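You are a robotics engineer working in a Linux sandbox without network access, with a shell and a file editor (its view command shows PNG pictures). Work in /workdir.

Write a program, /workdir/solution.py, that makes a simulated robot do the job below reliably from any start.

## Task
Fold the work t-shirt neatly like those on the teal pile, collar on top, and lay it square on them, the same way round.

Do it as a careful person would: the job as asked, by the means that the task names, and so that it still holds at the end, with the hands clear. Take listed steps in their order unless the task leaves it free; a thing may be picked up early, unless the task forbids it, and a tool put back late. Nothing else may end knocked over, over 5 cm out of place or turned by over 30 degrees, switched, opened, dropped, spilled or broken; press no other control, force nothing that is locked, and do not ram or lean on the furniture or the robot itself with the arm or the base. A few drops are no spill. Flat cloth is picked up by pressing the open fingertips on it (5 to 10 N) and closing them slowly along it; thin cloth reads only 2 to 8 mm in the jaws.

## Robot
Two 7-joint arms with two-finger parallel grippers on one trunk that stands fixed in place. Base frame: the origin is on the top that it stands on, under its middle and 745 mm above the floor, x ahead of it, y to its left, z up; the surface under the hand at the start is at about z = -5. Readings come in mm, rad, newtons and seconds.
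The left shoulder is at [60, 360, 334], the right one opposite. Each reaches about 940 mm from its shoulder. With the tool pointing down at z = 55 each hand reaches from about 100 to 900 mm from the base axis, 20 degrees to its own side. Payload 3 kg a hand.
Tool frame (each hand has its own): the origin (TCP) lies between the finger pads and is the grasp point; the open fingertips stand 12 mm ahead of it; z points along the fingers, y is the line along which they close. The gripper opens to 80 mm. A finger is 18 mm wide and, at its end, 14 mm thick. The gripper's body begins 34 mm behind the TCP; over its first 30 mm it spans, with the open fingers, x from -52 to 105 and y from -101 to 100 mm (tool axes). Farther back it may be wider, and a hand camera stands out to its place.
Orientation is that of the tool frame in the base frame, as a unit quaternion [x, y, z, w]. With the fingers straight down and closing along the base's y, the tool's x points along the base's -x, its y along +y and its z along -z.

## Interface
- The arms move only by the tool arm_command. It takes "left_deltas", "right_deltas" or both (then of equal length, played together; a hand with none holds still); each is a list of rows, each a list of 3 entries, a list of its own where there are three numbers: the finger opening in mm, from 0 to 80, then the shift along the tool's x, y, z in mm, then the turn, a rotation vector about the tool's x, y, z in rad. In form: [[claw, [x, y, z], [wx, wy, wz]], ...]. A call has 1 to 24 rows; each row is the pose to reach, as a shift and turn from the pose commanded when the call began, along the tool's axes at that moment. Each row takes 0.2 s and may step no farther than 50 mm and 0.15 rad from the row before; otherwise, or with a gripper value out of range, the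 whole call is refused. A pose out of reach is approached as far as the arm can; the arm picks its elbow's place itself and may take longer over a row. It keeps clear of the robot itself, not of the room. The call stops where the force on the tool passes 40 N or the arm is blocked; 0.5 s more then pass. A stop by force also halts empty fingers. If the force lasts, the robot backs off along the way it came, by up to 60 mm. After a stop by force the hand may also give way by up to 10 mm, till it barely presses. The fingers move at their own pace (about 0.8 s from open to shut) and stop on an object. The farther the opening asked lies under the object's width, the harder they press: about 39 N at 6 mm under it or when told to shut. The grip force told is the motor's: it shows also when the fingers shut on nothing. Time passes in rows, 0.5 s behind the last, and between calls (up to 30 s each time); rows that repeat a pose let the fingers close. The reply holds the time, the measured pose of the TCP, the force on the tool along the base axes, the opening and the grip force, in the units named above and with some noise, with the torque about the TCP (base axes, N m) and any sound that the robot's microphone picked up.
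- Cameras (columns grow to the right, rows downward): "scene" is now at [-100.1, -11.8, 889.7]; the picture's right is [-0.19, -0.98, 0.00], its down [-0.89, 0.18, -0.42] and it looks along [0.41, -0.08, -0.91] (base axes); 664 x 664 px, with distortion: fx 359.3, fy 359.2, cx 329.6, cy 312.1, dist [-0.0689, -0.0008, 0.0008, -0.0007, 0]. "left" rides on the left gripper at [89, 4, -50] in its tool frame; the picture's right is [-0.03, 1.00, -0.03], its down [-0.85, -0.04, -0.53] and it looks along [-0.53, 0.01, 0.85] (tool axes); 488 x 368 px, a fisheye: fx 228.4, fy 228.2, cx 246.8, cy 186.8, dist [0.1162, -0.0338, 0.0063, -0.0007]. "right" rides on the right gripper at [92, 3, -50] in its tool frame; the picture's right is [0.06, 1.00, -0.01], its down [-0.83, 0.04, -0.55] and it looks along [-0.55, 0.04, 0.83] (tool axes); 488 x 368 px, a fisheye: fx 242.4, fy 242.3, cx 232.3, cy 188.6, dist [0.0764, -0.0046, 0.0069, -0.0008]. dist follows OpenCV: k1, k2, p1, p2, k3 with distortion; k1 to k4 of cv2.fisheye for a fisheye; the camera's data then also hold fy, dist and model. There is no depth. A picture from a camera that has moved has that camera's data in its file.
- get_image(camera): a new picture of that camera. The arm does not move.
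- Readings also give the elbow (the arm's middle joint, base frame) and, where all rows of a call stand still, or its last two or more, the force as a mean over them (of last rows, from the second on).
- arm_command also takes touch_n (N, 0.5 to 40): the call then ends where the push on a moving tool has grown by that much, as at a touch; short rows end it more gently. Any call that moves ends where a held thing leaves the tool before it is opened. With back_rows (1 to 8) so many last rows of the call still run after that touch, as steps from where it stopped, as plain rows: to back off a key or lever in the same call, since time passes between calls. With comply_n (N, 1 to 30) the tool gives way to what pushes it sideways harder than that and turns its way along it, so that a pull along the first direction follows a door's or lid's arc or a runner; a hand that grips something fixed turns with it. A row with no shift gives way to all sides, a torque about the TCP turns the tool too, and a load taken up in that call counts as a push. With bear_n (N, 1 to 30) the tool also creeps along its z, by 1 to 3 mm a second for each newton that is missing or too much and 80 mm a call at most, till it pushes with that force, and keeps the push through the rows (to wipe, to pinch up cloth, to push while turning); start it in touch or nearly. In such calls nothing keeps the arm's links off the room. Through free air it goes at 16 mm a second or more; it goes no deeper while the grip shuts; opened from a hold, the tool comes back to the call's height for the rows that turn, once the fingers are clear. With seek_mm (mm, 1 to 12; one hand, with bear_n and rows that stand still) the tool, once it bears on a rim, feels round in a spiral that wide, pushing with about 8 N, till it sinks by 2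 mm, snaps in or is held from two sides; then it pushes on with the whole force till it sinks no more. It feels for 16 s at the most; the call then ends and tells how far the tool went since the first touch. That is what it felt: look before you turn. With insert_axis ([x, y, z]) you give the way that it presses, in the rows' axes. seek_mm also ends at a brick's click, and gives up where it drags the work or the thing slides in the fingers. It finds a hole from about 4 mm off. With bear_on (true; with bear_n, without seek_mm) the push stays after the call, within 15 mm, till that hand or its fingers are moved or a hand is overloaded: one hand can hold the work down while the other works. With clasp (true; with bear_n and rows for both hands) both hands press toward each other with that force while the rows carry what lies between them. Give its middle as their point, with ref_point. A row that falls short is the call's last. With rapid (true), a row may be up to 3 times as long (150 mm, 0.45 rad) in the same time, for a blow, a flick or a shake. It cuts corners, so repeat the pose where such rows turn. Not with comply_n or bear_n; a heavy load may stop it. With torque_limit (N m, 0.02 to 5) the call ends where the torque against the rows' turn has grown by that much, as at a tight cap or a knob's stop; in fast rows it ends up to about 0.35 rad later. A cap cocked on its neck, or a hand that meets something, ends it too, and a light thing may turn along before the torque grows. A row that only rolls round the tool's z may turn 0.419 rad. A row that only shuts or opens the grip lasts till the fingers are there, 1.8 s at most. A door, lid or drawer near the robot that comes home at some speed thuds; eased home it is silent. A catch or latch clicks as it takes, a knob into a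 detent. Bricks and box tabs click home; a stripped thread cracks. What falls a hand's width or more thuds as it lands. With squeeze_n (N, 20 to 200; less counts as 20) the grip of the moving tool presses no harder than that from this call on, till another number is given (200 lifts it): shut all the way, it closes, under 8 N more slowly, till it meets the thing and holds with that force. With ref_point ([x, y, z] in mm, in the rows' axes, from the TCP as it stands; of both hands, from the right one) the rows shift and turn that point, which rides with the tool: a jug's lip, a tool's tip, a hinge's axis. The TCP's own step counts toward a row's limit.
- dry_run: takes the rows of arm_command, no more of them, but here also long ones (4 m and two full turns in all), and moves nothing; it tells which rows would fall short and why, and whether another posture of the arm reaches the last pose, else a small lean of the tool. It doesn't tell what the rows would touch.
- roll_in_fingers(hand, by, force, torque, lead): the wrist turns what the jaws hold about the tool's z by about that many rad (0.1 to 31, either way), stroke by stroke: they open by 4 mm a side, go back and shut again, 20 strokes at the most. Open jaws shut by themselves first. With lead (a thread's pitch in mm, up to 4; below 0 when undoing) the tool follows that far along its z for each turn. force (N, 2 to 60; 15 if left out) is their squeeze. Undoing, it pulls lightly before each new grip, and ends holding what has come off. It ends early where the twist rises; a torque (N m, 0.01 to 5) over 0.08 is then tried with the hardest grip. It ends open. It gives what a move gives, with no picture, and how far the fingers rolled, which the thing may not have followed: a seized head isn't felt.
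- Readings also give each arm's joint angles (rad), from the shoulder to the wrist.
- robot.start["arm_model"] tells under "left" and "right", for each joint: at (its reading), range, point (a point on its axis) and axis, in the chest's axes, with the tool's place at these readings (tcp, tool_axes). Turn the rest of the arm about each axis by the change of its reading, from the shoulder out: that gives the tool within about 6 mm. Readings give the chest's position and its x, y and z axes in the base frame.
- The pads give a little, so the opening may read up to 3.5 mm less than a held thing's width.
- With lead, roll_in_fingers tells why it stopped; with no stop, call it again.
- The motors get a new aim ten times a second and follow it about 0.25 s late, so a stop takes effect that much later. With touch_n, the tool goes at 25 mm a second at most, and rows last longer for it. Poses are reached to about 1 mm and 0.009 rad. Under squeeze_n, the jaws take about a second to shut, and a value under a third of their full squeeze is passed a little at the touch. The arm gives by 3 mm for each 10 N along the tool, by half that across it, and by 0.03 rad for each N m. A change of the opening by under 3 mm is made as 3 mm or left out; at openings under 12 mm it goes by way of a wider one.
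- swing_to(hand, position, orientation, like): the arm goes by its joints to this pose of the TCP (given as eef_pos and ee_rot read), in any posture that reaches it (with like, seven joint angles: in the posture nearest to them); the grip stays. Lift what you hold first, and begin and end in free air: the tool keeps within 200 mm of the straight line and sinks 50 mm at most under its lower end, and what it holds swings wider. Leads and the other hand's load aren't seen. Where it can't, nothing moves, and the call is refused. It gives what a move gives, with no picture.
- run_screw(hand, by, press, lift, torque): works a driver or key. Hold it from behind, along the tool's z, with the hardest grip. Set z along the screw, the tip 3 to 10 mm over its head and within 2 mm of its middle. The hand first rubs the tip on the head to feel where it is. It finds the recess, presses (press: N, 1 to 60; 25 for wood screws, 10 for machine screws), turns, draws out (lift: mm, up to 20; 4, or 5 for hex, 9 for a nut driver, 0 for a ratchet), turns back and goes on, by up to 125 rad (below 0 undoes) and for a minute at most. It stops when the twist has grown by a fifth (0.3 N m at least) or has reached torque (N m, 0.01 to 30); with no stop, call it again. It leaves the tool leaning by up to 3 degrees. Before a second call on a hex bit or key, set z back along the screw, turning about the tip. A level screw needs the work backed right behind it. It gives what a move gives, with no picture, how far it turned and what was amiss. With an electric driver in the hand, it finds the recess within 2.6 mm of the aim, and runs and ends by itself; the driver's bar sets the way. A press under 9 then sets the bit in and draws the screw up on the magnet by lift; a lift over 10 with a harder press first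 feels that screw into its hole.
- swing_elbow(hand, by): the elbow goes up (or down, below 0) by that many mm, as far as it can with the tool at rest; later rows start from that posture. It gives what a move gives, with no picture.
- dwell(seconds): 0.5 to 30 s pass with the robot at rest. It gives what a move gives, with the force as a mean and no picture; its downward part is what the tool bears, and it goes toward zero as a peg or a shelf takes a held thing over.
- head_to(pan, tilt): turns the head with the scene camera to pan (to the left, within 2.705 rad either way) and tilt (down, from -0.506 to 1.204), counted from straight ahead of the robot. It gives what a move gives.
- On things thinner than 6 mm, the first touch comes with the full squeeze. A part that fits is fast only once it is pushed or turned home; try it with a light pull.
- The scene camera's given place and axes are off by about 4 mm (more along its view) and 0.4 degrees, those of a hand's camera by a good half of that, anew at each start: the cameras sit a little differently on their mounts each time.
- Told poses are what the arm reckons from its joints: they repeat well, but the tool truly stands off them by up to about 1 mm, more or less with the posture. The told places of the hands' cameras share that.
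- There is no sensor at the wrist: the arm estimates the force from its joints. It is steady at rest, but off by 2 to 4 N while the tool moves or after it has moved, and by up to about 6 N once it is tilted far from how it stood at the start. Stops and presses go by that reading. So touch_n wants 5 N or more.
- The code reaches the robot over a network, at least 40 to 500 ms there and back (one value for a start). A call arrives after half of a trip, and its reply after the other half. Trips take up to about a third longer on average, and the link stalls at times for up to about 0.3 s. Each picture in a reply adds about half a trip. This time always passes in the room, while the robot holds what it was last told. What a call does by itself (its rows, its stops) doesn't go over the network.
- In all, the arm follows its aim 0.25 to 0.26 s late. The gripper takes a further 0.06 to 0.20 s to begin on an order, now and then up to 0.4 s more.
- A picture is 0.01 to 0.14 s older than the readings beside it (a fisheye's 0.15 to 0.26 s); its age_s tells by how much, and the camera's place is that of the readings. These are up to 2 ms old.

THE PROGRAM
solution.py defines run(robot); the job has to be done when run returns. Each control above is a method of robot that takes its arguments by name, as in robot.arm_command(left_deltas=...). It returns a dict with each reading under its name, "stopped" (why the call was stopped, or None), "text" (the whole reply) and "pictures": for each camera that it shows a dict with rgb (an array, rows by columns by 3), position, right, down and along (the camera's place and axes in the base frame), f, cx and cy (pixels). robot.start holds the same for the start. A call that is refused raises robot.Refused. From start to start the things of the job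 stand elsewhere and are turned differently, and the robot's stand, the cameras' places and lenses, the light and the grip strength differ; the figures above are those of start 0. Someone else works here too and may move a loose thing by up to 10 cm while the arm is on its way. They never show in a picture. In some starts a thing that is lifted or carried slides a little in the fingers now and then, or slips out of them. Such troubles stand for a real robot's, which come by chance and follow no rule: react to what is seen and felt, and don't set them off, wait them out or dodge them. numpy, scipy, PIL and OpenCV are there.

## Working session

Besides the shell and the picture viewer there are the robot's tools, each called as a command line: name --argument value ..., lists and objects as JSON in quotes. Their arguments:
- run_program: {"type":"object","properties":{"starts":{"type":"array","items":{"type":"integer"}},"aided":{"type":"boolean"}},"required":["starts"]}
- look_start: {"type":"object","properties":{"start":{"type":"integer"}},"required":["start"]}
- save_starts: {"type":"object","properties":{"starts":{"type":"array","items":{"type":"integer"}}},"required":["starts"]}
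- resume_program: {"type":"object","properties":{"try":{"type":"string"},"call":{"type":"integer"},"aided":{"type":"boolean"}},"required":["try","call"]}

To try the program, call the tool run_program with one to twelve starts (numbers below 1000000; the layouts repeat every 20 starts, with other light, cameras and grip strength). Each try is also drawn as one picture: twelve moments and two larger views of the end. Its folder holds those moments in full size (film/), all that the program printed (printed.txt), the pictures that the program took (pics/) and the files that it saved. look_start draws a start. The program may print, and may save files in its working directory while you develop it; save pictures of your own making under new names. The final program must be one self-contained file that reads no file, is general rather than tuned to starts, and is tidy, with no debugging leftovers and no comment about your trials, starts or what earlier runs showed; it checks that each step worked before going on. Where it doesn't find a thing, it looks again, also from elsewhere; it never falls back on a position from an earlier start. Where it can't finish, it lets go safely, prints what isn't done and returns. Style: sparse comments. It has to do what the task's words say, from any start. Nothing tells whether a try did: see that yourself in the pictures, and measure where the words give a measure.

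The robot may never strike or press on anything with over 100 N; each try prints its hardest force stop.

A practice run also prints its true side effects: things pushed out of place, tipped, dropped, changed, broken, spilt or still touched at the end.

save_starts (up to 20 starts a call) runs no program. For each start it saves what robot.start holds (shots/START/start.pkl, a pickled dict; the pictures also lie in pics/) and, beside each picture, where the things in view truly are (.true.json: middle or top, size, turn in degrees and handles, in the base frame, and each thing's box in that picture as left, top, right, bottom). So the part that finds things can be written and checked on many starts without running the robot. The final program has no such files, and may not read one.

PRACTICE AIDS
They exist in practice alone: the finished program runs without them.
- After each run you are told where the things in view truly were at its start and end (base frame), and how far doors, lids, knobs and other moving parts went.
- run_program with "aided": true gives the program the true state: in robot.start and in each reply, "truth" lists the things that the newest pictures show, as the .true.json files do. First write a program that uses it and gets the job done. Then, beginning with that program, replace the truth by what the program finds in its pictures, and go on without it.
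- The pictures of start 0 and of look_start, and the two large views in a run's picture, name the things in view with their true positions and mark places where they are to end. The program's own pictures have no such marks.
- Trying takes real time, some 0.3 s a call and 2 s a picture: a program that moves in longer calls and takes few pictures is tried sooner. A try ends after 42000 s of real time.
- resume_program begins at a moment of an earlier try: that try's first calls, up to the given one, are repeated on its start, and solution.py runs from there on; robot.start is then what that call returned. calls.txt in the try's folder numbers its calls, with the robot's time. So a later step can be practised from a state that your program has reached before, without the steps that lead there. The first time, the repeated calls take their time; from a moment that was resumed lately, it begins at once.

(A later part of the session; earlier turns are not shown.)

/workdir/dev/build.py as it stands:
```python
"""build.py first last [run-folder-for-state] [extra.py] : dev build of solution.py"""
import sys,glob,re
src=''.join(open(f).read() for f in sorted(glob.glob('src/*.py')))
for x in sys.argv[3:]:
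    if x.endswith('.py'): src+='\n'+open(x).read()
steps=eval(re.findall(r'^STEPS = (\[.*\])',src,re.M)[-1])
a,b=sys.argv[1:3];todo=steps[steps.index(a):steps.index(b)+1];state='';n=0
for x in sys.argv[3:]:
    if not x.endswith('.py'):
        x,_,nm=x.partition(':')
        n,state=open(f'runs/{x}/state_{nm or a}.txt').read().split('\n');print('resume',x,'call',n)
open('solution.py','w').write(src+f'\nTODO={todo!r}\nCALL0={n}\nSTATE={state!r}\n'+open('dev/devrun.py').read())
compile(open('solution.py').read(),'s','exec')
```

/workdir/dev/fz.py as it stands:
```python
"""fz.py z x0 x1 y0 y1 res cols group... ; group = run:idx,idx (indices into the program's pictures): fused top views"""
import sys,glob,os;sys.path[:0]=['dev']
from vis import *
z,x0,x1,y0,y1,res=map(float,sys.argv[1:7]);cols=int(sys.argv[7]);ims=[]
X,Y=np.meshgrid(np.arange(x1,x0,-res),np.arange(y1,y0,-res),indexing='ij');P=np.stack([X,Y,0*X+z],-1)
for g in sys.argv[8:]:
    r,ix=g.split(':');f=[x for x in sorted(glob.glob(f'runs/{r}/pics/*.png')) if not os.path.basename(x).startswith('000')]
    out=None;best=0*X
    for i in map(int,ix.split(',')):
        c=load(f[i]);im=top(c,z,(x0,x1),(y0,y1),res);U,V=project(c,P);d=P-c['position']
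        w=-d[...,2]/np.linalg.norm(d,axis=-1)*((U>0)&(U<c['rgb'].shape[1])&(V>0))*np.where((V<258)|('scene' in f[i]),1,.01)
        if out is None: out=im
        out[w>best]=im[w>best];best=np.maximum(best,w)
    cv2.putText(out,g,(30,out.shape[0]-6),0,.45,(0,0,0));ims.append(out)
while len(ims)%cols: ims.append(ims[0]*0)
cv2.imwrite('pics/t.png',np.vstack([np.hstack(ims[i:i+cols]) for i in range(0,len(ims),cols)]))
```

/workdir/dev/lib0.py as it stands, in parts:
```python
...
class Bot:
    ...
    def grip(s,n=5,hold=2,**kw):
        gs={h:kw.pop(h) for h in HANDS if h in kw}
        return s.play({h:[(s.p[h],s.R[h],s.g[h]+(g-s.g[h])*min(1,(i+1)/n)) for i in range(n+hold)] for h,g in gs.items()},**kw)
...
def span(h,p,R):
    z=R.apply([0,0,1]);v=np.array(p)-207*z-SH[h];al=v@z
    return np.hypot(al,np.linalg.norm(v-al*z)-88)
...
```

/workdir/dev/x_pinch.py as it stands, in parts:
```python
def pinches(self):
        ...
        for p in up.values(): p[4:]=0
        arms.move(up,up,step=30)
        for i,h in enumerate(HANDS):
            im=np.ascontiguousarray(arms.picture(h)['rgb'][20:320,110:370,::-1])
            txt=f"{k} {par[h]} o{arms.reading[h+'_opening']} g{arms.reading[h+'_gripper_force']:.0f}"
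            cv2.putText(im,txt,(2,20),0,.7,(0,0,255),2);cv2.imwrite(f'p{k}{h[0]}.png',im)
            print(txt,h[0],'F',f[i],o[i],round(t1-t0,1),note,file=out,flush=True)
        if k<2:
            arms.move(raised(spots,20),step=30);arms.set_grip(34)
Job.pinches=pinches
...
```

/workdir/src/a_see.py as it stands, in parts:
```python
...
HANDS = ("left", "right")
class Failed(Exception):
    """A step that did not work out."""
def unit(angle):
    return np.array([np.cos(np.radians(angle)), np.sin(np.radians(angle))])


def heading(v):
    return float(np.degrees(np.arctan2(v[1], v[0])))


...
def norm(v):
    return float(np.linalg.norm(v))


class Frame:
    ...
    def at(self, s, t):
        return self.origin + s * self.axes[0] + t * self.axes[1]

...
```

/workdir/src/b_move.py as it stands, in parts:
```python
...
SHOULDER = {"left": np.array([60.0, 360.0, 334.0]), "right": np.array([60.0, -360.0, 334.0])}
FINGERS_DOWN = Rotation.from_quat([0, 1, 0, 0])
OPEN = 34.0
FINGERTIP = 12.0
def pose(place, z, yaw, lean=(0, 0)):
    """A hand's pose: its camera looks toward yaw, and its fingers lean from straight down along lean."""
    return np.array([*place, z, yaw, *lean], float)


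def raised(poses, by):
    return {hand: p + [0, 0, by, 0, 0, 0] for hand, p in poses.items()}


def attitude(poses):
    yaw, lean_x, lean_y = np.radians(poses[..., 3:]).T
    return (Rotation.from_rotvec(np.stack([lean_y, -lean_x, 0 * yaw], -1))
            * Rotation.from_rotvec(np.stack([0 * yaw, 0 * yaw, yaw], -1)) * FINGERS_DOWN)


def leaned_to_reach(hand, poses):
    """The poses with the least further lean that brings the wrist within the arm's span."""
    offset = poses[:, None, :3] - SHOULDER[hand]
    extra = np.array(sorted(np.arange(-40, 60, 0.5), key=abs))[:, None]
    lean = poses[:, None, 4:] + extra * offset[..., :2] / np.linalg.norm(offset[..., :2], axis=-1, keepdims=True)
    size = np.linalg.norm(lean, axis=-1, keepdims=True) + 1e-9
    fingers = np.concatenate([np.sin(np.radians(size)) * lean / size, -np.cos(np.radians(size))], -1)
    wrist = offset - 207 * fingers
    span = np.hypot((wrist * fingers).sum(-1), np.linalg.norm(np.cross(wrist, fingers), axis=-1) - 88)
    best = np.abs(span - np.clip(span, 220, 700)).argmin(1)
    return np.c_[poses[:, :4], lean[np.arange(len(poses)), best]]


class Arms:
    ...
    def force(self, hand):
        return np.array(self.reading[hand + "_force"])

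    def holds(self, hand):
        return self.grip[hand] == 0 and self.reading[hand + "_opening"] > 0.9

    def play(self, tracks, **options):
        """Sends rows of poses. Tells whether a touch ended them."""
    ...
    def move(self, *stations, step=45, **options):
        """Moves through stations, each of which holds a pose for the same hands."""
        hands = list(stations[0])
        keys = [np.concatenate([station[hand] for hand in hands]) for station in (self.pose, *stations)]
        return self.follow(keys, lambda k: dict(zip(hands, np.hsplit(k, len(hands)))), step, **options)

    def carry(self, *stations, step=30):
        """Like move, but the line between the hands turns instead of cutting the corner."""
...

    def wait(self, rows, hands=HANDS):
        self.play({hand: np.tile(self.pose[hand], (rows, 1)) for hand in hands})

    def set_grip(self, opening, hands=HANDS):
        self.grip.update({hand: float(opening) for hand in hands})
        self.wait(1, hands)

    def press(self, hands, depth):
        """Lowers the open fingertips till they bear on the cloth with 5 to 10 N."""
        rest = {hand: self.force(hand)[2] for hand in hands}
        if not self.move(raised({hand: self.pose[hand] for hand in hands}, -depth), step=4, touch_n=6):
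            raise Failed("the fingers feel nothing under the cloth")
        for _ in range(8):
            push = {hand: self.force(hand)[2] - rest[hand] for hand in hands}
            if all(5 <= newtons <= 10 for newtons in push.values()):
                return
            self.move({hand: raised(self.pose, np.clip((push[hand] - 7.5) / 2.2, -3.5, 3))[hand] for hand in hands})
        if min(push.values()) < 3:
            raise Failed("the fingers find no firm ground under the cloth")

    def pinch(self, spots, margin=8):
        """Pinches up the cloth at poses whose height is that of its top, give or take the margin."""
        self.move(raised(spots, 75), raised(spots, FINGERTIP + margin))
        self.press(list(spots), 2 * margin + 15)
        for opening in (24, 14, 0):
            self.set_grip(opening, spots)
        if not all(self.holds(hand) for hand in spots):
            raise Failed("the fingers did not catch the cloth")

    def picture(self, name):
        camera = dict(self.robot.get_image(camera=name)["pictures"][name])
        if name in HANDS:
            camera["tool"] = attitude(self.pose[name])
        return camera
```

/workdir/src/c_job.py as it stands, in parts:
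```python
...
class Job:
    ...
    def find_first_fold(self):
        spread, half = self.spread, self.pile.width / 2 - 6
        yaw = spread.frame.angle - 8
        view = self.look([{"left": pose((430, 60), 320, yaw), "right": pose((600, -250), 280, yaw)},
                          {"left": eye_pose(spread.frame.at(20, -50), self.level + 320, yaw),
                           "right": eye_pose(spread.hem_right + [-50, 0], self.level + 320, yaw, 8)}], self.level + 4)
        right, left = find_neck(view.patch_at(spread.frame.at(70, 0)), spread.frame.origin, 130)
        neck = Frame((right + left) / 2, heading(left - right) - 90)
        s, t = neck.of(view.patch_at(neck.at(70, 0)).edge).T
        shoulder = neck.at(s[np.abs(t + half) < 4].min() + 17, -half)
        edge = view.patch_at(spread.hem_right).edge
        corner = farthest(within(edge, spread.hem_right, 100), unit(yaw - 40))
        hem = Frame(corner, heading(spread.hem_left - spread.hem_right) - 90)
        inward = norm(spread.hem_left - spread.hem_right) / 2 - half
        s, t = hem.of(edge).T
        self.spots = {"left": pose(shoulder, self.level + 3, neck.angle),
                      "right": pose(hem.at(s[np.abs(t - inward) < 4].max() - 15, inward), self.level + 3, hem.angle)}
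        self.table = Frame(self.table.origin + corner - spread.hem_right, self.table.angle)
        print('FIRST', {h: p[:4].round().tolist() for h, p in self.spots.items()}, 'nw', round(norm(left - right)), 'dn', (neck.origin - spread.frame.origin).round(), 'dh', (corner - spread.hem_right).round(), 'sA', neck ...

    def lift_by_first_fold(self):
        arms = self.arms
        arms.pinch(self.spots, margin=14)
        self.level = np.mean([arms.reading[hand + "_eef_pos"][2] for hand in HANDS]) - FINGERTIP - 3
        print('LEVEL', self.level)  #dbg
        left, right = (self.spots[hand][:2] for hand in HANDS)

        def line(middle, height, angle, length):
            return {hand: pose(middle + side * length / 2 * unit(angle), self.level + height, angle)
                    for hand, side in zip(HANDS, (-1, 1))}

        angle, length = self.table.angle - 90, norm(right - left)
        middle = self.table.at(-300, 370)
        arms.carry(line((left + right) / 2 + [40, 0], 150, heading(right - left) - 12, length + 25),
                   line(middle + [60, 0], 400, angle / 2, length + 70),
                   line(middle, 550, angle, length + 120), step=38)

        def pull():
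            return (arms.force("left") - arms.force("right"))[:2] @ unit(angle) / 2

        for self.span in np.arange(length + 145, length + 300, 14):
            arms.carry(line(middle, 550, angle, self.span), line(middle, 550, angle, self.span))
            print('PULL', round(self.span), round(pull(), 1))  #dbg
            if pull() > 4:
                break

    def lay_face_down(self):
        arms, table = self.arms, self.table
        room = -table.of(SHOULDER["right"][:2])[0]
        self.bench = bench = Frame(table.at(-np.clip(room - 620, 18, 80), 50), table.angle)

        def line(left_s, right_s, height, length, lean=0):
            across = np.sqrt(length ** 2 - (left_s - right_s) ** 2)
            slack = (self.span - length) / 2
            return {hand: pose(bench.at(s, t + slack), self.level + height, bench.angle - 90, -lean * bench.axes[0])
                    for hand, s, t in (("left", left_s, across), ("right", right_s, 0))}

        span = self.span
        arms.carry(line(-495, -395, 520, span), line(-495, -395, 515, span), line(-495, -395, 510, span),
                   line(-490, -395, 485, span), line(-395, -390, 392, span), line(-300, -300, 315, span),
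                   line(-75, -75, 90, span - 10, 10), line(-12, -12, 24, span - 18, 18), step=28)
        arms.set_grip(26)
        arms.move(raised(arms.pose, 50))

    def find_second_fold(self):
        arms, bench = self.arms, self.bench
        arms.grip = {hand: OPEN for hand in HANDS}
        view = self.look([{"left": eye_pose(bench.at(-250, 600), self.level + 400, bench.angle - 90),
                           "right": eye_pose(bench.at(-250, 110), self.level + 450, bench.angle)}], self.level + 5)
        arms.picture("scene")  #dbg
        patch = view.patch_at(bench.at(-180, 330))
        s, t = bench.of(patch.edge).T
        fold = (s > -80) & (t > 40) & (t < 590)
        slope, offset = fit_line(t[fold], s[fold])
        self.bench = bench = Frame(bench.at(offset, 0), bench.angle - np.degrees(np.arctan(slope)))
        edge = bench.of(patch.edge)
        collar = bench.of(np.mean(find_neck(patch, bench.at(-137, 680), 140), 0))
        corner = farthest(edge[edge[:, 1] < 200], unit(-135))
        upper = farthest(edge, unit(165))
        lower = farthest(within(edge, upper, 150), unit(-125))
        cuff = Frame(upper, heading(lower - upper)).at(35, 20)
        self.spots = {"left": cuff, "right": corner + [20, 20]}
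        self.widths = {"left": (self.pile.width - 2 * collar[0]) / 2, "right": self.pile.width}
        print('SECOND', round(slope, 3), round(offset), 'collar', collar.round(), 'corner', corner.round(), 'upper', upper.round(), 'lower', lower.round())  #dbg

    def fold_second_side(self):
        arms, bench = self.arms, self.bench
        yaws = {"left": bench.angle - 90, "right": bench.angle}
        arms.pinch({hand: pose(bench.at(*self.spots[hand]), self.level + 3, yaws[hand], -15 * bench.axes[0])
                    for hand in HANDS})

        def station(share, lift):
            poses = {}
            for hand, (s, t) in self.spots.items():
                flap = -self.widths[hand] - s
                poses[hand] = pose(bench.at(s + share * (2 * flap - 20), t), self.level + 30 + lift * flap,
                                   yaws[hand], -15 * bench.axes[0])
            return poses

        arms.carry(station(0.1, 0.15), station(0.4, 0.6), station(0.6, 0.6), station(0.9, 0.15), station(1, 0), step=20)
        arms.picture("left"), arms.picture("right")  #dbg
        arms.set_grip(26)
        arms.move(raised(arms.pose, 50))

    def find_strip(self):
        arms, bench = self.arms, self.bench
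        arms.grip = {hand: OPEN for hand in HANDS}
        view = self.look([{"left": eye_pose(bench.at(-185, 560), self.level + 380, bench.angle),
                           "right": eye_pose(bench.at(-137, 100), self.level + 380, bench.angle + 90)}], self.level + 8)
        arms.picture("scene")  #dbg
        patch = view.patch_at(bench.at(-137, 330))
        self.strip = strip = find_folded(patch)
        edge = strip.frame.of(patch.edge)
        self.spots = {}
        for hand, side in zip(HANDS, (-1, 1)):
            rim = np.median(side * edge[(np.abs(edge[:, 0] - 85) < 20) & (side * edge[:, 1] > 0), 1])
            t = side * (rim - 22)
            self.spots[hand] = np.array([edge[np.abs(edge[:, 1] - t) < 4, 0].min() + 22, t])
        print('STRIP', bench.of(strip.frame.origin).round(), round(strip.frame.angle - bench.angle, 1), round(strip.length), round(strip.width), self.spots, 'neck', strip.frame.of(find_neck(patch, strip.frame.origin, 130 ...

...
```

```bash
cd /workdir; for d in runs/012*; do echo $d; cat $d/res.txt; done; python - <<'E'
import cv2,glob,numpy as np,os
cols=[]
for d in sorted(glob.glob('runs/012*')):
    cols.append(np.vstack([cv2.resize(cv2.imread(f'{d}/p{k}{h}.png'),(182,210),interpolation=cv2.INTER_AREA) if os.path.exists(f'{d}/p{k}{h}.png') else np.zeros((210,182,3),np.uint8) for k in range(3) for h in 'lr']))
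cv2.imwrite('pics/t.png',np.hstack(cols))
E
```

```text
runs/012_start0
0 (28, 34) o3.1 g39 l F 8.9 (3.1, 38.8) 5.9 
0 (15, 52) o4.2 g8 r F 6.5 (4.5, 9.8) 5.9 
1 (15, 34) o2.4 g39 l F 6.0 (2.4, 38.6) 5.8 
1 (28, 52) o3.8 g14 r F 6.0 (3.8, 13.1) 5.8 
2 (28, 34) o2.4 g4 l F 4.1 (3.1, 6.0) 5.8 
2 (15, 52) o2.8 g40 r F 3.5 (2.8, 38.9) 5.8 
runs/012_start1
0 (28, 34) o4.3 g12 l F 4.6 (4.3, 13.5) 5.8 
0 (28, 52) o4.6 g9 r F 5.8 (4.9, 10.2) 5.8 
1 (15, 34) o0.0 g29 l F 4.5 (0.0, 28.6) 2.5 
1 (15, 52) o3.8 g39 r F 5.6 (3.8, 38.8) 2.5 
2 (28, 34) o2.0 g39 l F 6.0 (2.0, 38.7) 2.1 
2 (28, 52) o2.3 g34 r F 4.8 (2.3, 33.7) 2.1 
runs/012_start3
0 (28, 52) o4.1 g29 l F 5.3 (4.1, 29.1) 5.7 
0 (15, 34) o3.4 g29 r F 10.1 (5.0, 3.6) 5.7 
1 (15, 52) o3.0 g28 l F 5.6 (3.1, 29.3) 5.7 
1 (28, 34) o2.6 g7 r F 5.6 (2.6, 7.3) 5.7 
2 (28, 52) o4.0 g5 l F 1.5 (4.1, 5.1) 5.8 
2 (15, 34) o2.2 g29 r F 3.3 (2.2, 29.1) 5.8 
runs/012_start4
0 (15, 34) o2.0 g26 l F 6.7 (2.3, 26.2) 5.6 
0 (28, 34) o3.5 g9 r F 5.5 (3.9, 9.2) 5.6 
1 (15, 52) o4.3 g4 l F 4.5 (4.7, 5.3) 5.6 
1 (28, 52) o4.3 g26 r F 6.7 (4.3, 26.2) 5.6 
2 (15, 34) o2.7 g26 l F 1.1 (2.7, 26.1) 1.6 
2 (28, 34) o2.7 g26 r F 2.4 (2.7, 26.3) 1.6 
runs/012_start5
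0 (28, 34) o3.1 g36 l F 7.2 (3.1, 35.8) 5.6 
0 (15, 52) o4.8 g4 r F 5.9 (5.5, 5.4) 5.6 
1 (28, 52) o4.2 g36 l F 6.8 (4.2, 35.7) 1.8 
1 (15, 34) o0.0 g27 r F 7.4 (0.0, 27.4) 1.8 
2 (28, 34) o2.3 g7 l F 0.1 (2.5, 8.1) 5.5 
2 (15, 52) o3.4 g36 r F 3.5 (3.6, 35.3) 5.5 
runs/012_start6
0 (15, 34) o2.9 g24 l F 9.1 (2.9, 23.8) 5.8 
0 (15, 52) o5.4 g3 r F 7.3 (6.1, 4.7) 5.8 
1 (28, 34) o2.9 g24 l F 8.4 (6.1, 6.0) 5.7 
1 (28, 52) o4.7 g5 r F 6.0 (4.7, 5.8) 5.7 
2 (15, 34) o4.3 g3 l F 3.6 (4.3, 3.8) 5.7 
2 (15, 52) o4.0 g6 r F 4.2 (4.0, 6.4) 5.7 
runs/012_start8
0 (28, 34) o4.2 g8 l F 7.8 (4.3, 6.9) 5.9 
0 (15, 52) o5.8 g4 r F 7.0 (7.0, 6.8) 5.9 
1 (28, 52) o5.0 g3 l F 5.9 (5.4, 3.7) 5.9 
1 (15, 34) o2.5 g22 r F 5.1 (4.3, 3.2) 5.9 
2 (28, 34) o3.0 g22 l F 0.3 (5.3, 4.6) 5.9 
2 (15, 52) o4.2 g6 r F 2.6 (4.3, 5.4) 5.9 
runs/012_start9
0 (15, 52) o4.8 g41 l F 5.8 (4.8, 41.5) 5.7 
0 (28, 34) o3.6 g9 r F 6.1 (3.9, 9.5) 5.7 
1 (15, 34) o2.2 g41 l F 7.3 (2.2, 41.1) 5.7 
1 (28, 52) o5.0 g4 r F 8.7 (5.3, 5.1) 5.7 
2 (15, 52) o2.5 g41 l F 2.3 (2.5, 41.0) 2.1 
2 (28, 34) o2.5 g41 r F 1.8 (2.5, 41.5) 2.1 
```

View /workdir/pics/t.png

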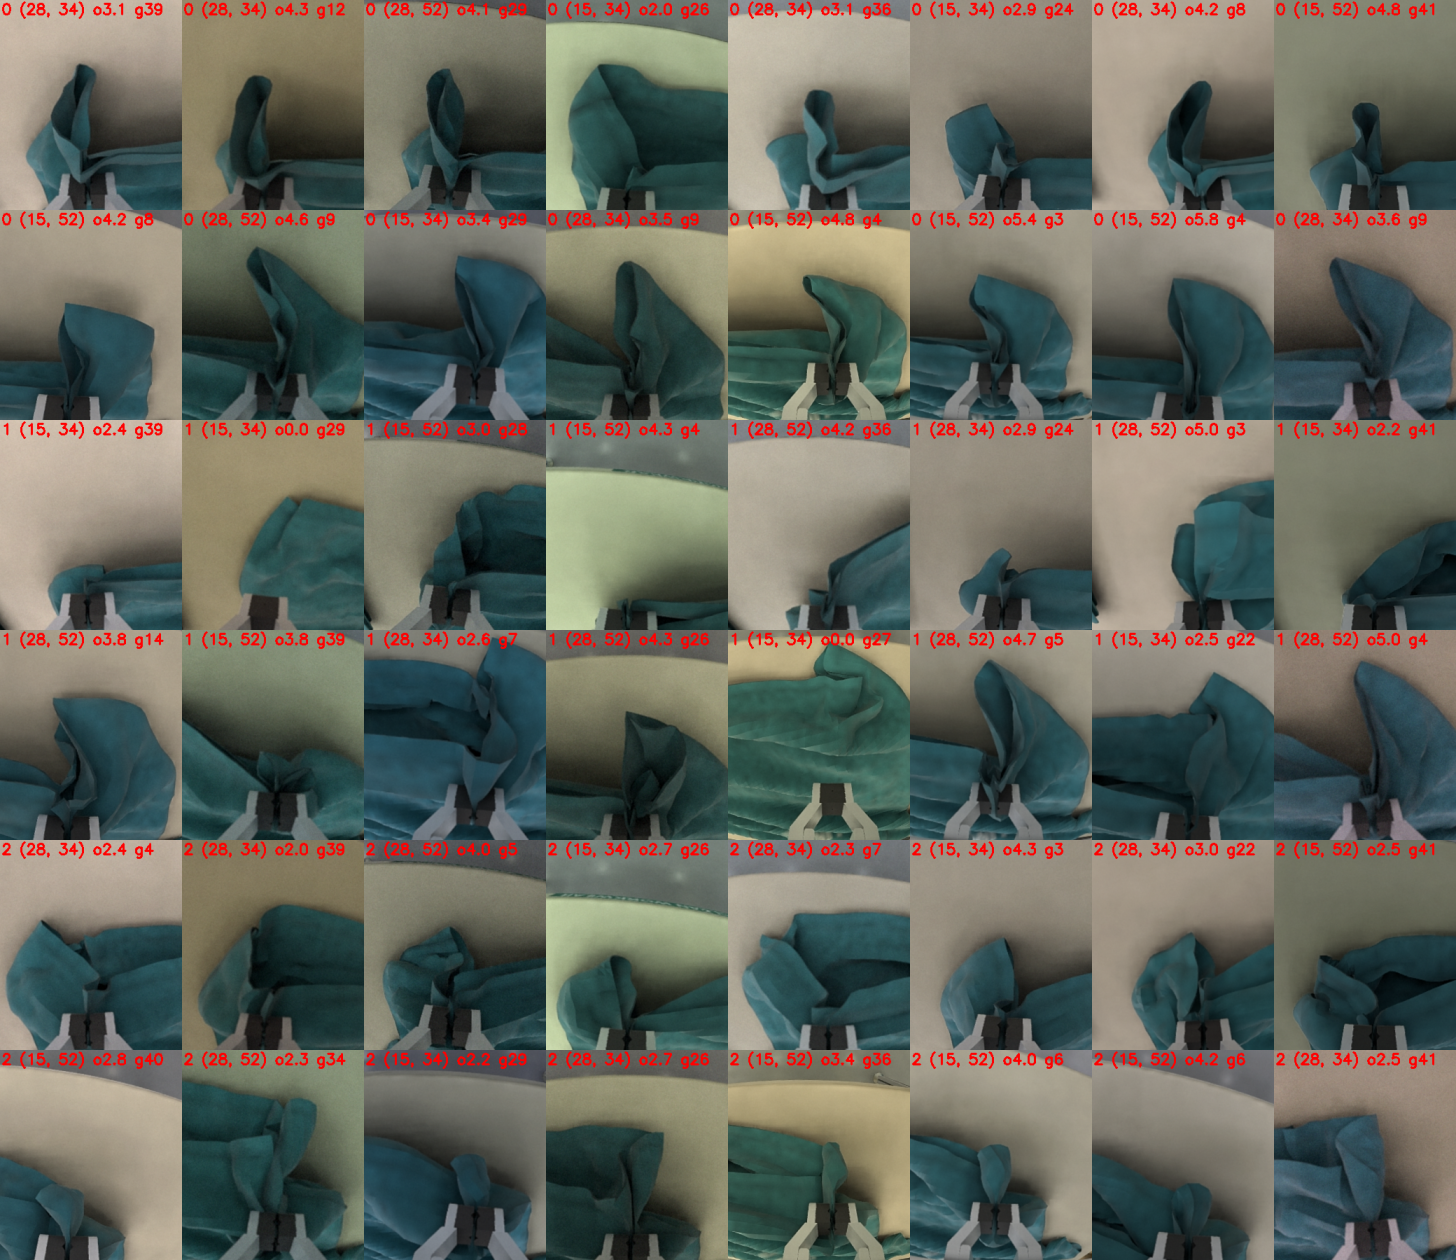

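```bash
cd /workdir && python - <<'E'
s=open('src/b_move.py').read()
s=s.replace("OPEN = 34.0","OPEN = 48.0")
s=s.replace('''def leaned_to_reach(hand, poses):
    """The poses with the least further lean that brings the wrist within the arm's span."""
    offset = poses[:, None, :3] - SHOULDER[hand]
    extra = np.array(sorted(np.arange(-40, 60, 0.5), key=abs))[:, None]
    lean = poses[:, None, 4:] + extra * offset[..., :2] / np.linalg.norm(offset[..., :2], axis=-1, keepdims=True)
''','''def leaned_to_reach(hand, poses, level_jaws=False):
    """The poses with the least further lean that brings the wrist within the arm's span."""
    offset = poses[:, None, :3] - SHOULDER[hand]
    extra = np.array(sorted(np.arange(-42, 60, 0.5), key=abs))[:, None]
    way = poses[:, 3] if level_jaws else np.degrees(np.arctan2(offset[:, 0, 1], offset[:, 0, 0]))
    lean = poses[:, None, 4:] + extra * unit(way).T[:, None]
''')
a=s.index("    def press(self");b=s.index("    def picture(")
s=s[:a]+'''    def press(self, hands, depth):
        """Lowers the open fingertips till they bear on the cloth, more lightly if on their edges."""
        wanted = {hand: self.force(hand)[2] + (7.5 if norm(self.pose[hand][4:]) < 6 else 3) for hand in hands}
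        if not self.move(raised({hand: self.pose[hand] for hand in hands}, -depth), step=4, touch_n=6):
            raise Failed("the fingers feel nothing under the cloth")
        for attempt in range(8):
            missing = {hand: wanted[hand] - self.force(hand)[2] for hand in hands}
            if attempt and max(map(abs, missing.values())) < 2.5:
                return
            self.move({hand: raised(self.pose, -np.clip(missing[hand] / 2.2, -2, 3))[hand] for hand in hands})
        if max(missing.values()) > 5:
            raise Failed("the fingers find no firm ground under the cloth")

    def pinch(self, spots, margin=8):
        """Pinches up the cloth at poses whose height is that of its top, give or take the margin."""
        spots = {hand: leaned_to_reach(hand, p[None], level_jaws=True)[0] for hand, p in spots.items()}
        self.move(raised(spots, 75), raised(spots, FINGERTIP + margin))
        self.press(list(spots), 2 * margin + 15)
        self.set_grip(0, spots, squeeze_n=30)
        print('PINCH', [(self.reading[h + '_opening'], self.reading[h + '_gripper_force']) for h in spots])  #dbg
        if not all(self.holds(hand) for hand in spots):
            raise Failed("the fingers did not catch the cloth")

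'''+s[b:]
s=s.replace('''    def wait(self, rows, hands=HANDS):
        self.play({hand: np.tile(self.pose[hand], (rows, 1)) for hand in hands})

    def set_grip(self, opening, hands=HANDS):
        self.grip.update({hand: float(opening) for hand in hands})
        self.wait(1, hands)
''','''    def set_grip(self, opening, hands=HANDS, **options):
        self.grip.update({hand: float(opening) for hand in hands})
        self.play({hand: self.pose[hand][None] for hand in hands}, **options)
''')
open('src/b_move.py','w').write(s)
s=open('src/c_job.py').read()
s=s.replace("self.pile.width / 2 - 6","self.pile.width / 2 - 1").replace(".max() - 15, inward)",".max() - 25, inward)").replace(".min() + 17, -half)",".min() + 20, -half)")
s=s.replace("np.arange(length + 145, length + 300, 14)","np.arange(length + 165, length + 300, 12)").replace("length + 120), step=38)","length + 140), step=38)")
s=s.replace("print('PULL', round(self.span), round(pull(), 1))","print(round(self.span), round(pull(), 1), end=';')")
s=s.replace("18, 80), 50), table.angle)","18, 80), 55), table.angle)")
s=s.replace("heading(lower - upper)).at(35, 20)","heading(lower - upper)).at(36, 22)").replace("corner + [20, 20]","corner + [18, 30]")
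a=s.index("    def fold_second_side(");b=s.index("    def find_strip(")
s=s[:a]+'''    def fold_second_side(self):
        arms, bench = self.arms, self.bench
        outward = heading(bench.at(*self.spots["right"]) - SHOULDER["right"][:2])
        yaws = {"left": bench.angle - 50, "right": (bench.angle + outward) / 2}
        arms.grip = {hand: 40.0 for hand in HANDS}
        arms.pinch({hand: pose(bench.at(*self.spots[hand]), self.level + 3, yaws[hand]) for hand in HANDS})

        def station(share, lift):
            poses = {}
            for hand, (s, t) in self.spots.items():
                flap = -self.widths[hand] - s
                lean = -share * {"left": 25, "right": 40}[hand] * bench.axes[0]
                poses[hand] = pose(bench.at(s + share * (2 * flap - 20), t), self.level + 30 + lift * flap,
                                   yaws[hand], lean)
            return poses

        arms.carry(station(0.1, 0.15), station(0.4, 0.6), station(0.6, 0.6), station(0.9, 0.15), station(1, 0), step=20)
        arms.picture("left"), arms.picture("right")  #dbg
        arms.set_grip(34)
        arms.move(raised(station(1.15, 0), 50))

'''+s[b:]
s=s.replace("arms.set_grip(26)","arms.set_grip(34)")
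s=s.replace("edge[np.abs(edge[:, 1] - t) < 4, 0].min() + 22","edge[np.abs(edge[:, 1] - t) < 4, 0].min() + 28")
open('src/c_job.py','w').write(s)
E
python dev/build.py survey fold_in_half
```

```text
(no output)
```

run_program --starts '[11,19,0,3]' --aided true

```text
start 11: the program ran to its end; ended at 79 s after 40 calls; force stops 0; side effects: none; picture: runs/013_start11/film.png
truly, at the start (base frame, mm): work t-shirt middle [353.0, 11.0, 7.0], its own corners (two of the hem, then the upper outer ends) [[615.0, -180.0, -1.0], [625.0, 283.0, 10.0], [223.0, 321.0, 11.0], [235.0, -348.0, 4.0]], the middle of its top edge [122.0, -20.0, -1.0], 72% lying open; folded work t-shirt middle [459.0, 531.0, 26.0], turned 85.0 degrees; folded work t-shirt middle [454.0, 540.0, 6.0], turned 83.0 degrees
truly, at the end (base frame, mm): work t-shirt middle [475.0, -89.0, 5.0], its own corners (two of the hem, then the upper outer ends) [[490.0, -442.0, 12.0], [354.0, -416.0, 14.0], [443.0, -4.0, 36.0], [438.0, 85.0, 11.0]], the middle of its top edge [501.0, 215.0, -1.0], 50% lying open; folded work t-shirt middle [459.0, 531.0, 26.0], turned 85.0 degrees; folded work t-shirt middle [454.0, 540.0, 6.0], turned 83.0 degrees
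[survey @0 t0] [measure_pile @1 t0] AGREE 0.9905459525614431
PILE 29.0 [460. 533.] -5.2 350 273
[find_first_fold @5 t6] FIRST {'left': [148.0, -157.0, -2.0, -3.0], 'right': [583.0, -85.0, -2.0, -1.0]} nw 150 dn [-7. -2.] dh [-12.  -9.] sA [  53. -135.] yaw 0
[lift_by_first_fold @8 t11] PINCH [(3.8, 36.5), (3.6, 33.0)]
LEVEL -3.25
606 1.7;618 2.3;630 3.2;642 4.8;[lay_face_down @17 t32] [find_second_fold @21 t44] SECOND 0.008 6 collar [-140.  667.] corner [-371.  -11.] upper [-482.  451.] lower [-423.  370.]
[fold_second_side @25 t48] PINCH [(3.0, 37.0), (3.6, 33.0)]
[find_strip @35 t69] STRIP [-146.  659.] -89.1 668 274 {'left': array([  46.85818587, -104.42502279]), 'right': array([ 45.74538984, 113.74692545])} neck [[3.0, -81.0], [-3.0, 71.0]]
[fold_in_half @39 t73]   NOTE 40 left hand out of reach, approached as far as the arm can: row 11 (row 11: the arm would meet the other arm; short by 8.0 mm and 0.017 rad) [0.841, -0.244, -0.396, 2.637, -0.11, 0.784, 0.445] [0.264, 0.735, 0.628, 1.435, -0.471, 1.157, -1.834]
WANTED {'left': array([397., 194., 197.,  -5.,   0.,   0.]), 'right': array([614., 176., 197., 175.,   0.,   0.])}
EXC an arm cannot reach its place
END 40 79.0 wall 485

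start 19: the program ran to its end; ended at 51 s after 30 calls; force stops 1, the hardest at 63 N; side effects: staff tee is still touched; picture: runs/013_start19/film.png
truly, at the start (base frame, mm): work t-shirt middle [419.0, 41.0, 3.0], its own corners (two of the hem, then the upper outer ends) [[712.0, -97.0, -5.0], [635.0, 359.0, 6.0], [233.0, 321.0, 7.0], [370.0, -334.0, 0.0]], the middle of its top edge [198.0, -33.0, -5.0], 72% lying open; folded work t-shirt middle [407.0, 602.0, 23.0], turned 103.0 degrees; folded work t-shirt middle [402.0, 602.0, 2.0], turned 101.0 degrees
truly, at the end (base frame, mm): work t-shirt middle [469.0, -6.0, -2.0], its own corners (two of the hem, then the upper outer ends) [[589.0, -346.0, 12.0], [328.0, -384.0, -6.0], [182.0, 102.0, -6.0], [429.0, 171.0, 5.0]], the middle of its top edge [478.0, 302.0, -5.0], 73% lying open
[survey @0 t0] [measure_pile @1 t0] AGREE 0.9467437287240955
PILE 25.0 [411. 605.] 12.8 349 272
[find_first_fold @5 t4] FIRST {'left': [254.0, -164.0, -2.0, 8.0], 'right': [663.0, -7.0, -2.0, 9.0]} nw 147 dn [ 1. -9.] dh [ -9. -11.] sA [  54. -135.] yaw 11
[lift_by_first_fold @8 t9] PINCH [(4.4, 11.4), (3.4, 31.0)]
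LEVEL -6.550000000000001
603 1.4;615 1.7;627 2.7;639 3.9;651 6.2;[lay_face_down @18 t30] [find_second_fold @22 t41] SECOND -0.002 5 collar [-137.  676.] corner [-365.   -2.] upper [-482.  472.] lower [-423.  383.]
[fold_second_side @26 t44]   NOTE 30 stops so far: 1, the hardest at 63 N [1.147, 0.342, -0.026, 2.869, -0.089, -0.07, 0.445] [0.024, 0.316, 0.04, 2.997, 0.089, -0.161, -0.098]
  NOTE 30 stopped in row 1 (left hand): the force on the tool passed its limit at 63 N (the readings are from after the stop); the commanded pose is now the measured one [1.147, 0.342, -0.026, 2.869, -0.089, -0.07, 0.445] [0.024, 0.316, 0.04, 2.997, 0.089, -0.161, -0.098]
WANTED {'left': array([196.,  63.,   4., -44.,   0.,   0.]), 'right': array([ 338., -349.,    7.,    4.,   -0.,   -0.])}
EXC stopped in row 1 (left hand): the force on the tool passed its limit at 63 N (the readings are from after the stop); the commanded pose is now the measured one
END 30 50.7 wall 339

start 0: the program ran to its end; ended at 74 s after 40 calls; force stops 0; side effects: none; picture: runs/013_start0/film.png
truly, at the start (base frame, mm): work t-shirt middle [350.0, -5.0, 6.0], its own corners (two of the hem, then the upper outer ends) [[630.0, -169.0, -3.0], [593.0, 292.0, 9.0], [189.0, 290.0, 9.0], [269.0, -375.0, 2.0]], the middle of its top edge [124.0, -59.0, -3.0], 72% lying open
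truly, at the end (base frame, mm): work t-shirt middle [521.0, -124.0, 4.0], its own corners (two of the hem, then the upper outer ends) [[556.0, -477.0, 12.0], [425.0, -442.0, 10.0], [487.0, -46.0, 12.0], [476.0, 53.0, 8.0]], the middle of its top edge [530.0, 178.0, -3.0], 50% lying open
[survey @0 t0] [measure_pile @1 t0] AGREE 0.9917109334729225
PILE 26.0 [415. 540.] 5.4 349 272
[find_first_fold @5 t5] FIRST {'left': [164.0, -196.0, -2.0, 3.0], 'right': [587.0, -82.0, -2.0, 5.0]} nw 148 dn [2. 8.] dh [0. 2.] sA [  53. -135.] yaw 6
[lift_by_first_fold @8 t10] PINCH [(3.8, 39.3), (3.8, 39.6)]
LEVEL -4.800000000000001
603 1.4;615 1.9;627 3.9;639 5.0;[lay_face_down @18 t31] [find_second_fold @22 t42] SECOND -0.0 5 collar [-138.  663.] corner [-377.  -15.] upper [-480.  457.] lower [-429.  376.]
[fold_second_side @26 t46] PINCH [(3.8, 39.3), (3.5, 31.4)]
[find_strip @35 t65] STRIP [-134.  652.] -90.0 663 276 {'left': array([  48.25485226, -117.13786747]), 'right': array([ 46.96481442, 106.71477437])} neck [[1.0, -88.0], [-1.0, 62.0]]
[fold_in_half @39 t68]   NOTE 40 left hand out of reach, approached as far as the arm can: row 10 (row 10: the arm would meet the other arm; short by 8.0 mm and 0.017 rad) [0.635, -0.079, -0.129, 2.45, 0.033, 0.838, 0.442] [0.028, 0.71, 0.789, 1.545, -0.581, 1.169, -1.785]
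WANTED {'left': array([421., 148., 195.,  -2.,   0.,   0.]), 'right': array([645., 140., 195., 178.,   0.,   0.])}
EXC an arm cannot reach its place
END 40 74.0 wall 483

start 3: the program ran to its end; ended at 55 s after 29 calls; force stops 1, the hardest at 48 N; side effects: staff tee is still touched; picture: runs/013_start3/film.png
truly, at the start (base frame, mm): work t-shirt middle [409.0, -31.0, 4.0], its own corners (two of the hem, then the upper outer ends) [[659.0, -236.0, -4.0], [696.0, 225.0, 7.0], [297.0, 287.0, 8.0], [270.0, -382.0, 1.0]], the middle of its top edge [177.0, -48.0, -4.0], 72% lying open; folded work t-shirt middle [537.0, 483.0, 24.0], turned 85.0 degrees; folded work t-shirt middle [532.0, 491.0, 3.0], turned 83.0 degrees
truly, at the end (base frame, mm): work t-shirt middle [487.0, -133.0, -2.0], its own corners (two of the hem, then the upper outer ends) [[535.0, -487.0, 14.0], [272.0, -472.0, -5.0], [219.0, 39.0, -5.0], [492.0, 48.0, 5.0]], the middle of its top edge [562.0, 164.0, -4.0], 74% lying open
[survey @0 t0] [measure_pile @1 t0] AGREE 0.9803207063984025
PILE 29.0 [533. 481.] -5.4 348 271
[find_first_fold @5 t5] FIRST {'left': [193.0, -189.0, -2.0, -7.0], 'right': [629.0, -142.0, -2.0, -5.0]} nw 147 dn [-5. -4.] dh [ -9. -10.] sA [  55. -135.] yaw -3
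[lift_by_first_fold @8 t10] PINCH [(3.8, 28.7), (4.1, 8.1)]
LEVEL -6.100000000000001
603 1.8;615 2.2;627 3.2;639 5.5;[lay_face_down @17 t33] [find_second_fold @21 t44] SECOND 0.014 -8 collar [-140.  669.] corner [-361.  -20.] upper [-490.  474.] lower [-425.  369.]
[fold_second_side @25 t48]   NOTE 29 stops so far: 1, the hardest at 48 N [1.14, 0.391, -0.003, 2.697, 0.031, 0.054, 0.115] [-0.199, 0.239, -0.108, 3.0, 0.113, 0.133, -0.176]
  NOTE 29 stopped in row 1 (right hand): the force on the tool passed its limit at 48 N (the readings are from after the stop); the commanded pose is now the measured one [1.14, 0.391, -0.003, 2.697, 0.031, 0.054, 0.115] [-0.199, 0.239, -0.108, 3.0, 0.113, 0.133, -0.176]
WANTED {'left': array([226.,   9.,   5., -57.,   0.,   0.]), 'right': array([ 282., -445.,    9.,  -14.,  -13.,    3.])}
EXC stopped in row 1 (right hand): the force on the tool passed its limit at 48 N (the readings are from after the stop); the commanded pose is now the measured one
END 29 54.5 wall 325
```

```bash
cd /workdir && cat > dev/lg.sh <<'E'
sed -n "$2" runs/$1/log.txt | sed 's/stopped in row/ST/; s/: the force on the tool[a-z ]*//; s/ arm  t//; s/, / /g' | cut -c1-170
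E
chmod +x dev/lg.sh; for s in 19 3; do dev/lg.sh 013_start$s '26,31p'; done; dev/lg.sh 013_start11 '26,32p'; python dev/fz.py 3 250 720 -540 300 1.2 2 013_start11:10,11 013_start0:10,11
```

```text
26 pic scene
27 47.6  | l [195.6 63.6 16.3] F[-0.4 2.6 0.1] o40.3 g0.0 | r [337.4 -349.6 17.4] F[-0.1 -0.5 1.7] o40.5 g0.0
28 49.0 ST 4 (left hand)| l [195.6 63.2 8.2] F[0.6 0.3 3.2] o40.3 g0.0 | r [337.9 -349.4 9.1] F[-2.0 0.1 1.0] o40.5 g0.1
29 49.8  | l [195.6 63.5 8.3] F[-1.1 0.0 3.4] o40.1 g0.1 | r [338.0 -349.6 8.1] F[-2.8 -0.2 11.8] o40.5 g0.0
30 50.7 ST 1 (left hand)| l [195.8 63.0 8.1] F[-1.3 0.4 2.4] o40.3 g0.1 | r [338.1 -349.4 8.6] F[-1.1 -0.3 2.3] o40.5 g0.0
26 51.4  | l [225.4 9.1 16.9] F[0.8 -0.8 0.5] o39.8 g0.0 | r [282.2 -445.9 15.9] F[-2.6 -0.9 1.6] o40.1 g0.0
27 52.8 ST 3 (right hand)| l [225.5 9.5 10.0] F[1.1 -0.4 1.2] o39.8 g0.1 | r [283.3 -445.6 11.4] F[-3.1 -2.0 2.0] o40.1 g0.1
28 53.8  | l [225.6 9.4 8.7] F[0.8 0.4 3.8] o39.8 g0.0 | r [283.2 -445.6 11.6] F[-3.0 -1.4 2.0] o40.1 g0.1
29 54.5 ST 1 (right hand)| l [225.6 9.3 9.0] F[0.7 0.4 1.0] o39.8 g0.1 | r [283.2 -445.6 10.3] F[-1.1 0.0 13.5] o40.0 g0.1
26 52.9  | l [185.6 40.0 19.7] F[0.2 -0.9 0.1] o39.6 g0.0 | r [231.2 -383.7 19.3] F[0.0 -0.6 0.0] o40.4 g0.0
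27 54.5 ST 3 (right hand)| l [186.2 39.9 15.3] F[1.1 0.3 -0.6] o39.6 g0.1 | r [231.7 -383.2 14.7] F[-0.5 -1.8 4.1] o40.4 g0.1
28 55.6  | l [186.4 39.5 13.3] F[-1.4 0.0 4.4] o39.6 g0.0 | r [231.7 -383.2 15.0] F[-0.3 -2.4 1.2] o40.4 g0.1
29 56.8  | l [186.4 39.4 12.9] F[-0.8 -0.4 8.2] o39.6 g0.1 | r [231.8 -383.2 14.7] F[-2.6 -2.4 3.1] o40.4 g0.1
30 59.1  | l [186.8 39.2 13.1] F[-0.5 -0.9 8.9] o3.0 g37.0 | r [232.1 -383.2 14.6] F[-1.0 -1.6 2.8] o3.6 g33.0
31 64.9  | l [497.5 6.6 26.2] F[-0.5 0.6 -0.1] o2.8 g36.7 | r [371.8 -397.6 26.3] F[0.0 -2.9 0.0] o3.6 g32.7
32 pic left
```

View /workdir/pics/t.png

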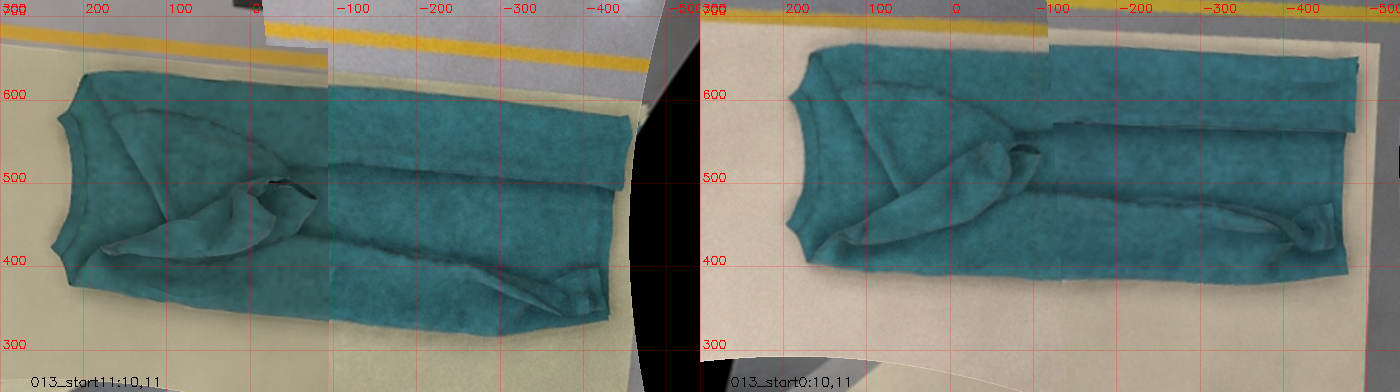

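```bash
cd /workdir && cat > dev/x_dry.py <<'E'
import re
def dry(self):
    arms=self.arms;R=arms.robot.r
    def test(tag,rp,ang,z,ly,ll,ry,rl):
        # right hand at rp, left comes in along ang
        ds=np.arange(330,130,-10)
        tr={'left':leaned_to_reach('left',np.array([pose(rp+d*unit(ang),z,ly,ll) for d in ds])),'right':leaned_to_reach('right',np.array([pose(rp,z,ry,rl) for d in ds]))}
        try: arms.move({'left':pose(rp+380*unit(ang),z,ly,ll),'right':tr['right'][0]})
        except Failed as e: print(tag,ly,ll,ry,rl,'FAIL');return
        rows={}
        for h,part in tr.items():
            back=attitude(arms.pose[h]).inv()
            rows[h+'_deltas']=[[48,*r] for r in zip(back.apply(part[:,:3]-arms.pose[h][:3]).tolist(),(back*attitude(part)).as_rotvec().tolist())]
        t=R.dry_run(**rows)['text'];m=re.search(r'rows? (\d+)',t)
        if not hasattr(self,'once'): self.once=1;print(t[:400])
        print(tag,ly,ll,ry,rl,'->',ds[int(m.group(1))-1] if m and 'meet' in t else t[:70],tr['right'][0,4:].round())
    A=np.array([614,176.]);B=np.array([585,-140.]);C=np.array([360,420.])
    for a in [(0,(0,0),180,(0,0)),(0,(12,0),180,(0,0)),(0,(12,0),180,(10,0)),(-45,(0,0),45,(0,0)),(-45,(10,-10),45,(0,0)),(0,(12,0),0,(0,0))]: test('A',A,175,80,*a)
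    for a in [(0,(0,0),0,(0,0)),(0,(12,0),0,(-12,0)),(0,(12,15),0,(-12,15)),(-60,(0,0),120,(0,0)),(-90,(0,0),90,(0,0)),(-90,(10,0),90,(-10,0)),(-90,(0,-15),90,(0,15)),(-45,(0,0),45,(0,0)),(-120,(0,0),60,(0,0))]: test('B',B,175,80,*a)
    arms.carry({'left':pose((400,200),300,-90),'right':pose((450,-180),300,60)},{'left':pose((400,700),300,-90),'right':pose((400,320),300,60)}) if 0 else arms.move({'left':pose((400,200),300,-90),'right':pose((450,-180),300,60)},{'left':pose((400,750),300,-90),'right':pose((400,370),300,60)})
    for a in [(-90,(0,0),90,(0,0)),(-90,(0,-12),90,(0,12)),(-150,(0,0),30,(0,0)),(-90,(0,0),90,(0,30))]: test('C',C,85,100,*a)
Job.dry=dry
STEPS = ["dry"]
E
python dev/build.py dry dry dev/x_dry.py
```

```text
(no output)
```

run_program --starts '[11]' --aided true

```text
start 11: the program ran to its end; ended at 65 s after 40 calls; force stops 0; side effects: none; picture: runs/014_start11/film.png
truly, at the start (base frame, mm): work t-shirt middle [353.0, 11.0, 7.0], its own corners (two of the hem, then the upper outer ends) [[615.0, -180.0, -1.0], [625.0, 283.0, 10.0], [223.0, 321.0, 11.0], [235.0, -348.0, 4.0]], the middle of its top edge [122.0, -20.0, -1.0], 72% lying open; folded work t-shirt middle [459.0, 531.0, 26.0], turned 85.0 degrees; folded work t-shirt middle [454.0, 540.0, 6.0], turned 83.0 degrees
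truly, at the end (base frame, mm): work t-shirt middle [353.0, 11.0, 7.0], its own corners (two of the hem, then the upper outer ends) [[615.0, -180.0, -1.0], [625.0, 283.0, 10.0], [223.0, 321.0, 11.0], [235.0, -348.0, 4.0]], the middle of its top edge [122.0, -20.0, -1.0], 72% lying open; folded work t-shirt middle [459.0, 531.0, 26.0], turned 85.0 degrees; folded work t-shirt middle [454.0, 540.0, 6.0], turned 83.0 degrees
[dry @0 t0] left hand would fall short: row 15, 16, 17, 18, 19, 20 (row 15: the arm would meet the other arm; short by 11.0 mm and 0.0 rad; no clear posture reaches the last pose from here; it does with the tool turned by [0.0, -0.524, 0.0] rad about the base axes)
A 0 (0, 0) 180 (0, 0) -> 190 [0. 0.]
A 0 (12, 0) 180 (0, 0) -> 150 [0. 0.]
A 0 (12, 0) 180 (10, 0) -> 180 [10.  0.]
A -45 (0, 0) 45 (0, 0) -> 200 [0. 0.]
A -45 (10, -10) 45 (0, 0) -> 150 [0. 0.]
A 0 (12, 0) 0 (0, 0) -> 170 [0. 0.]
B 0 (0, 0) 0 (0, 0) -> 220 [0. 0.]
B 0 (12, 0) 0 (-12, 0) -> every row is in reach [-12.   0.]
B 0 (12, 15) 0 (-12, 15) -> every row is in reach [-12.  15.]
B -60 (0, 0) 120 (0, 0) -> 220 [0. 0.]
B -90 (0, 0) 90 (0, 0) -> 220 [0. 0.]
B -90 (10, 0) 90 (-10, 0) -> 140 [-10.   0.]
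B -90 (0, -15) 90 (0, 15) -> 170 [ 0. 15.]
B -45 (0, 0) 45 (0, 0) -> 220 [0. 0.]
B -120 (0, 0) 60 (0, 0) -> 220 [0. 0.]
C -90 (0, 0) 90 (0, 0) -> every row is in reach [ 5. 14.]
C -90 (0, -12) 90 (0, 12) -> every row is in reach [ 1. 16.]
C -150 (0, 0) 30 (0, 0) -> every row is in reach [ 5. 14.]
C -90 (0, 0) 90 (0, 30) -> every row is in reach [ 0. 30.]
END 21 64.7 wall 41
```

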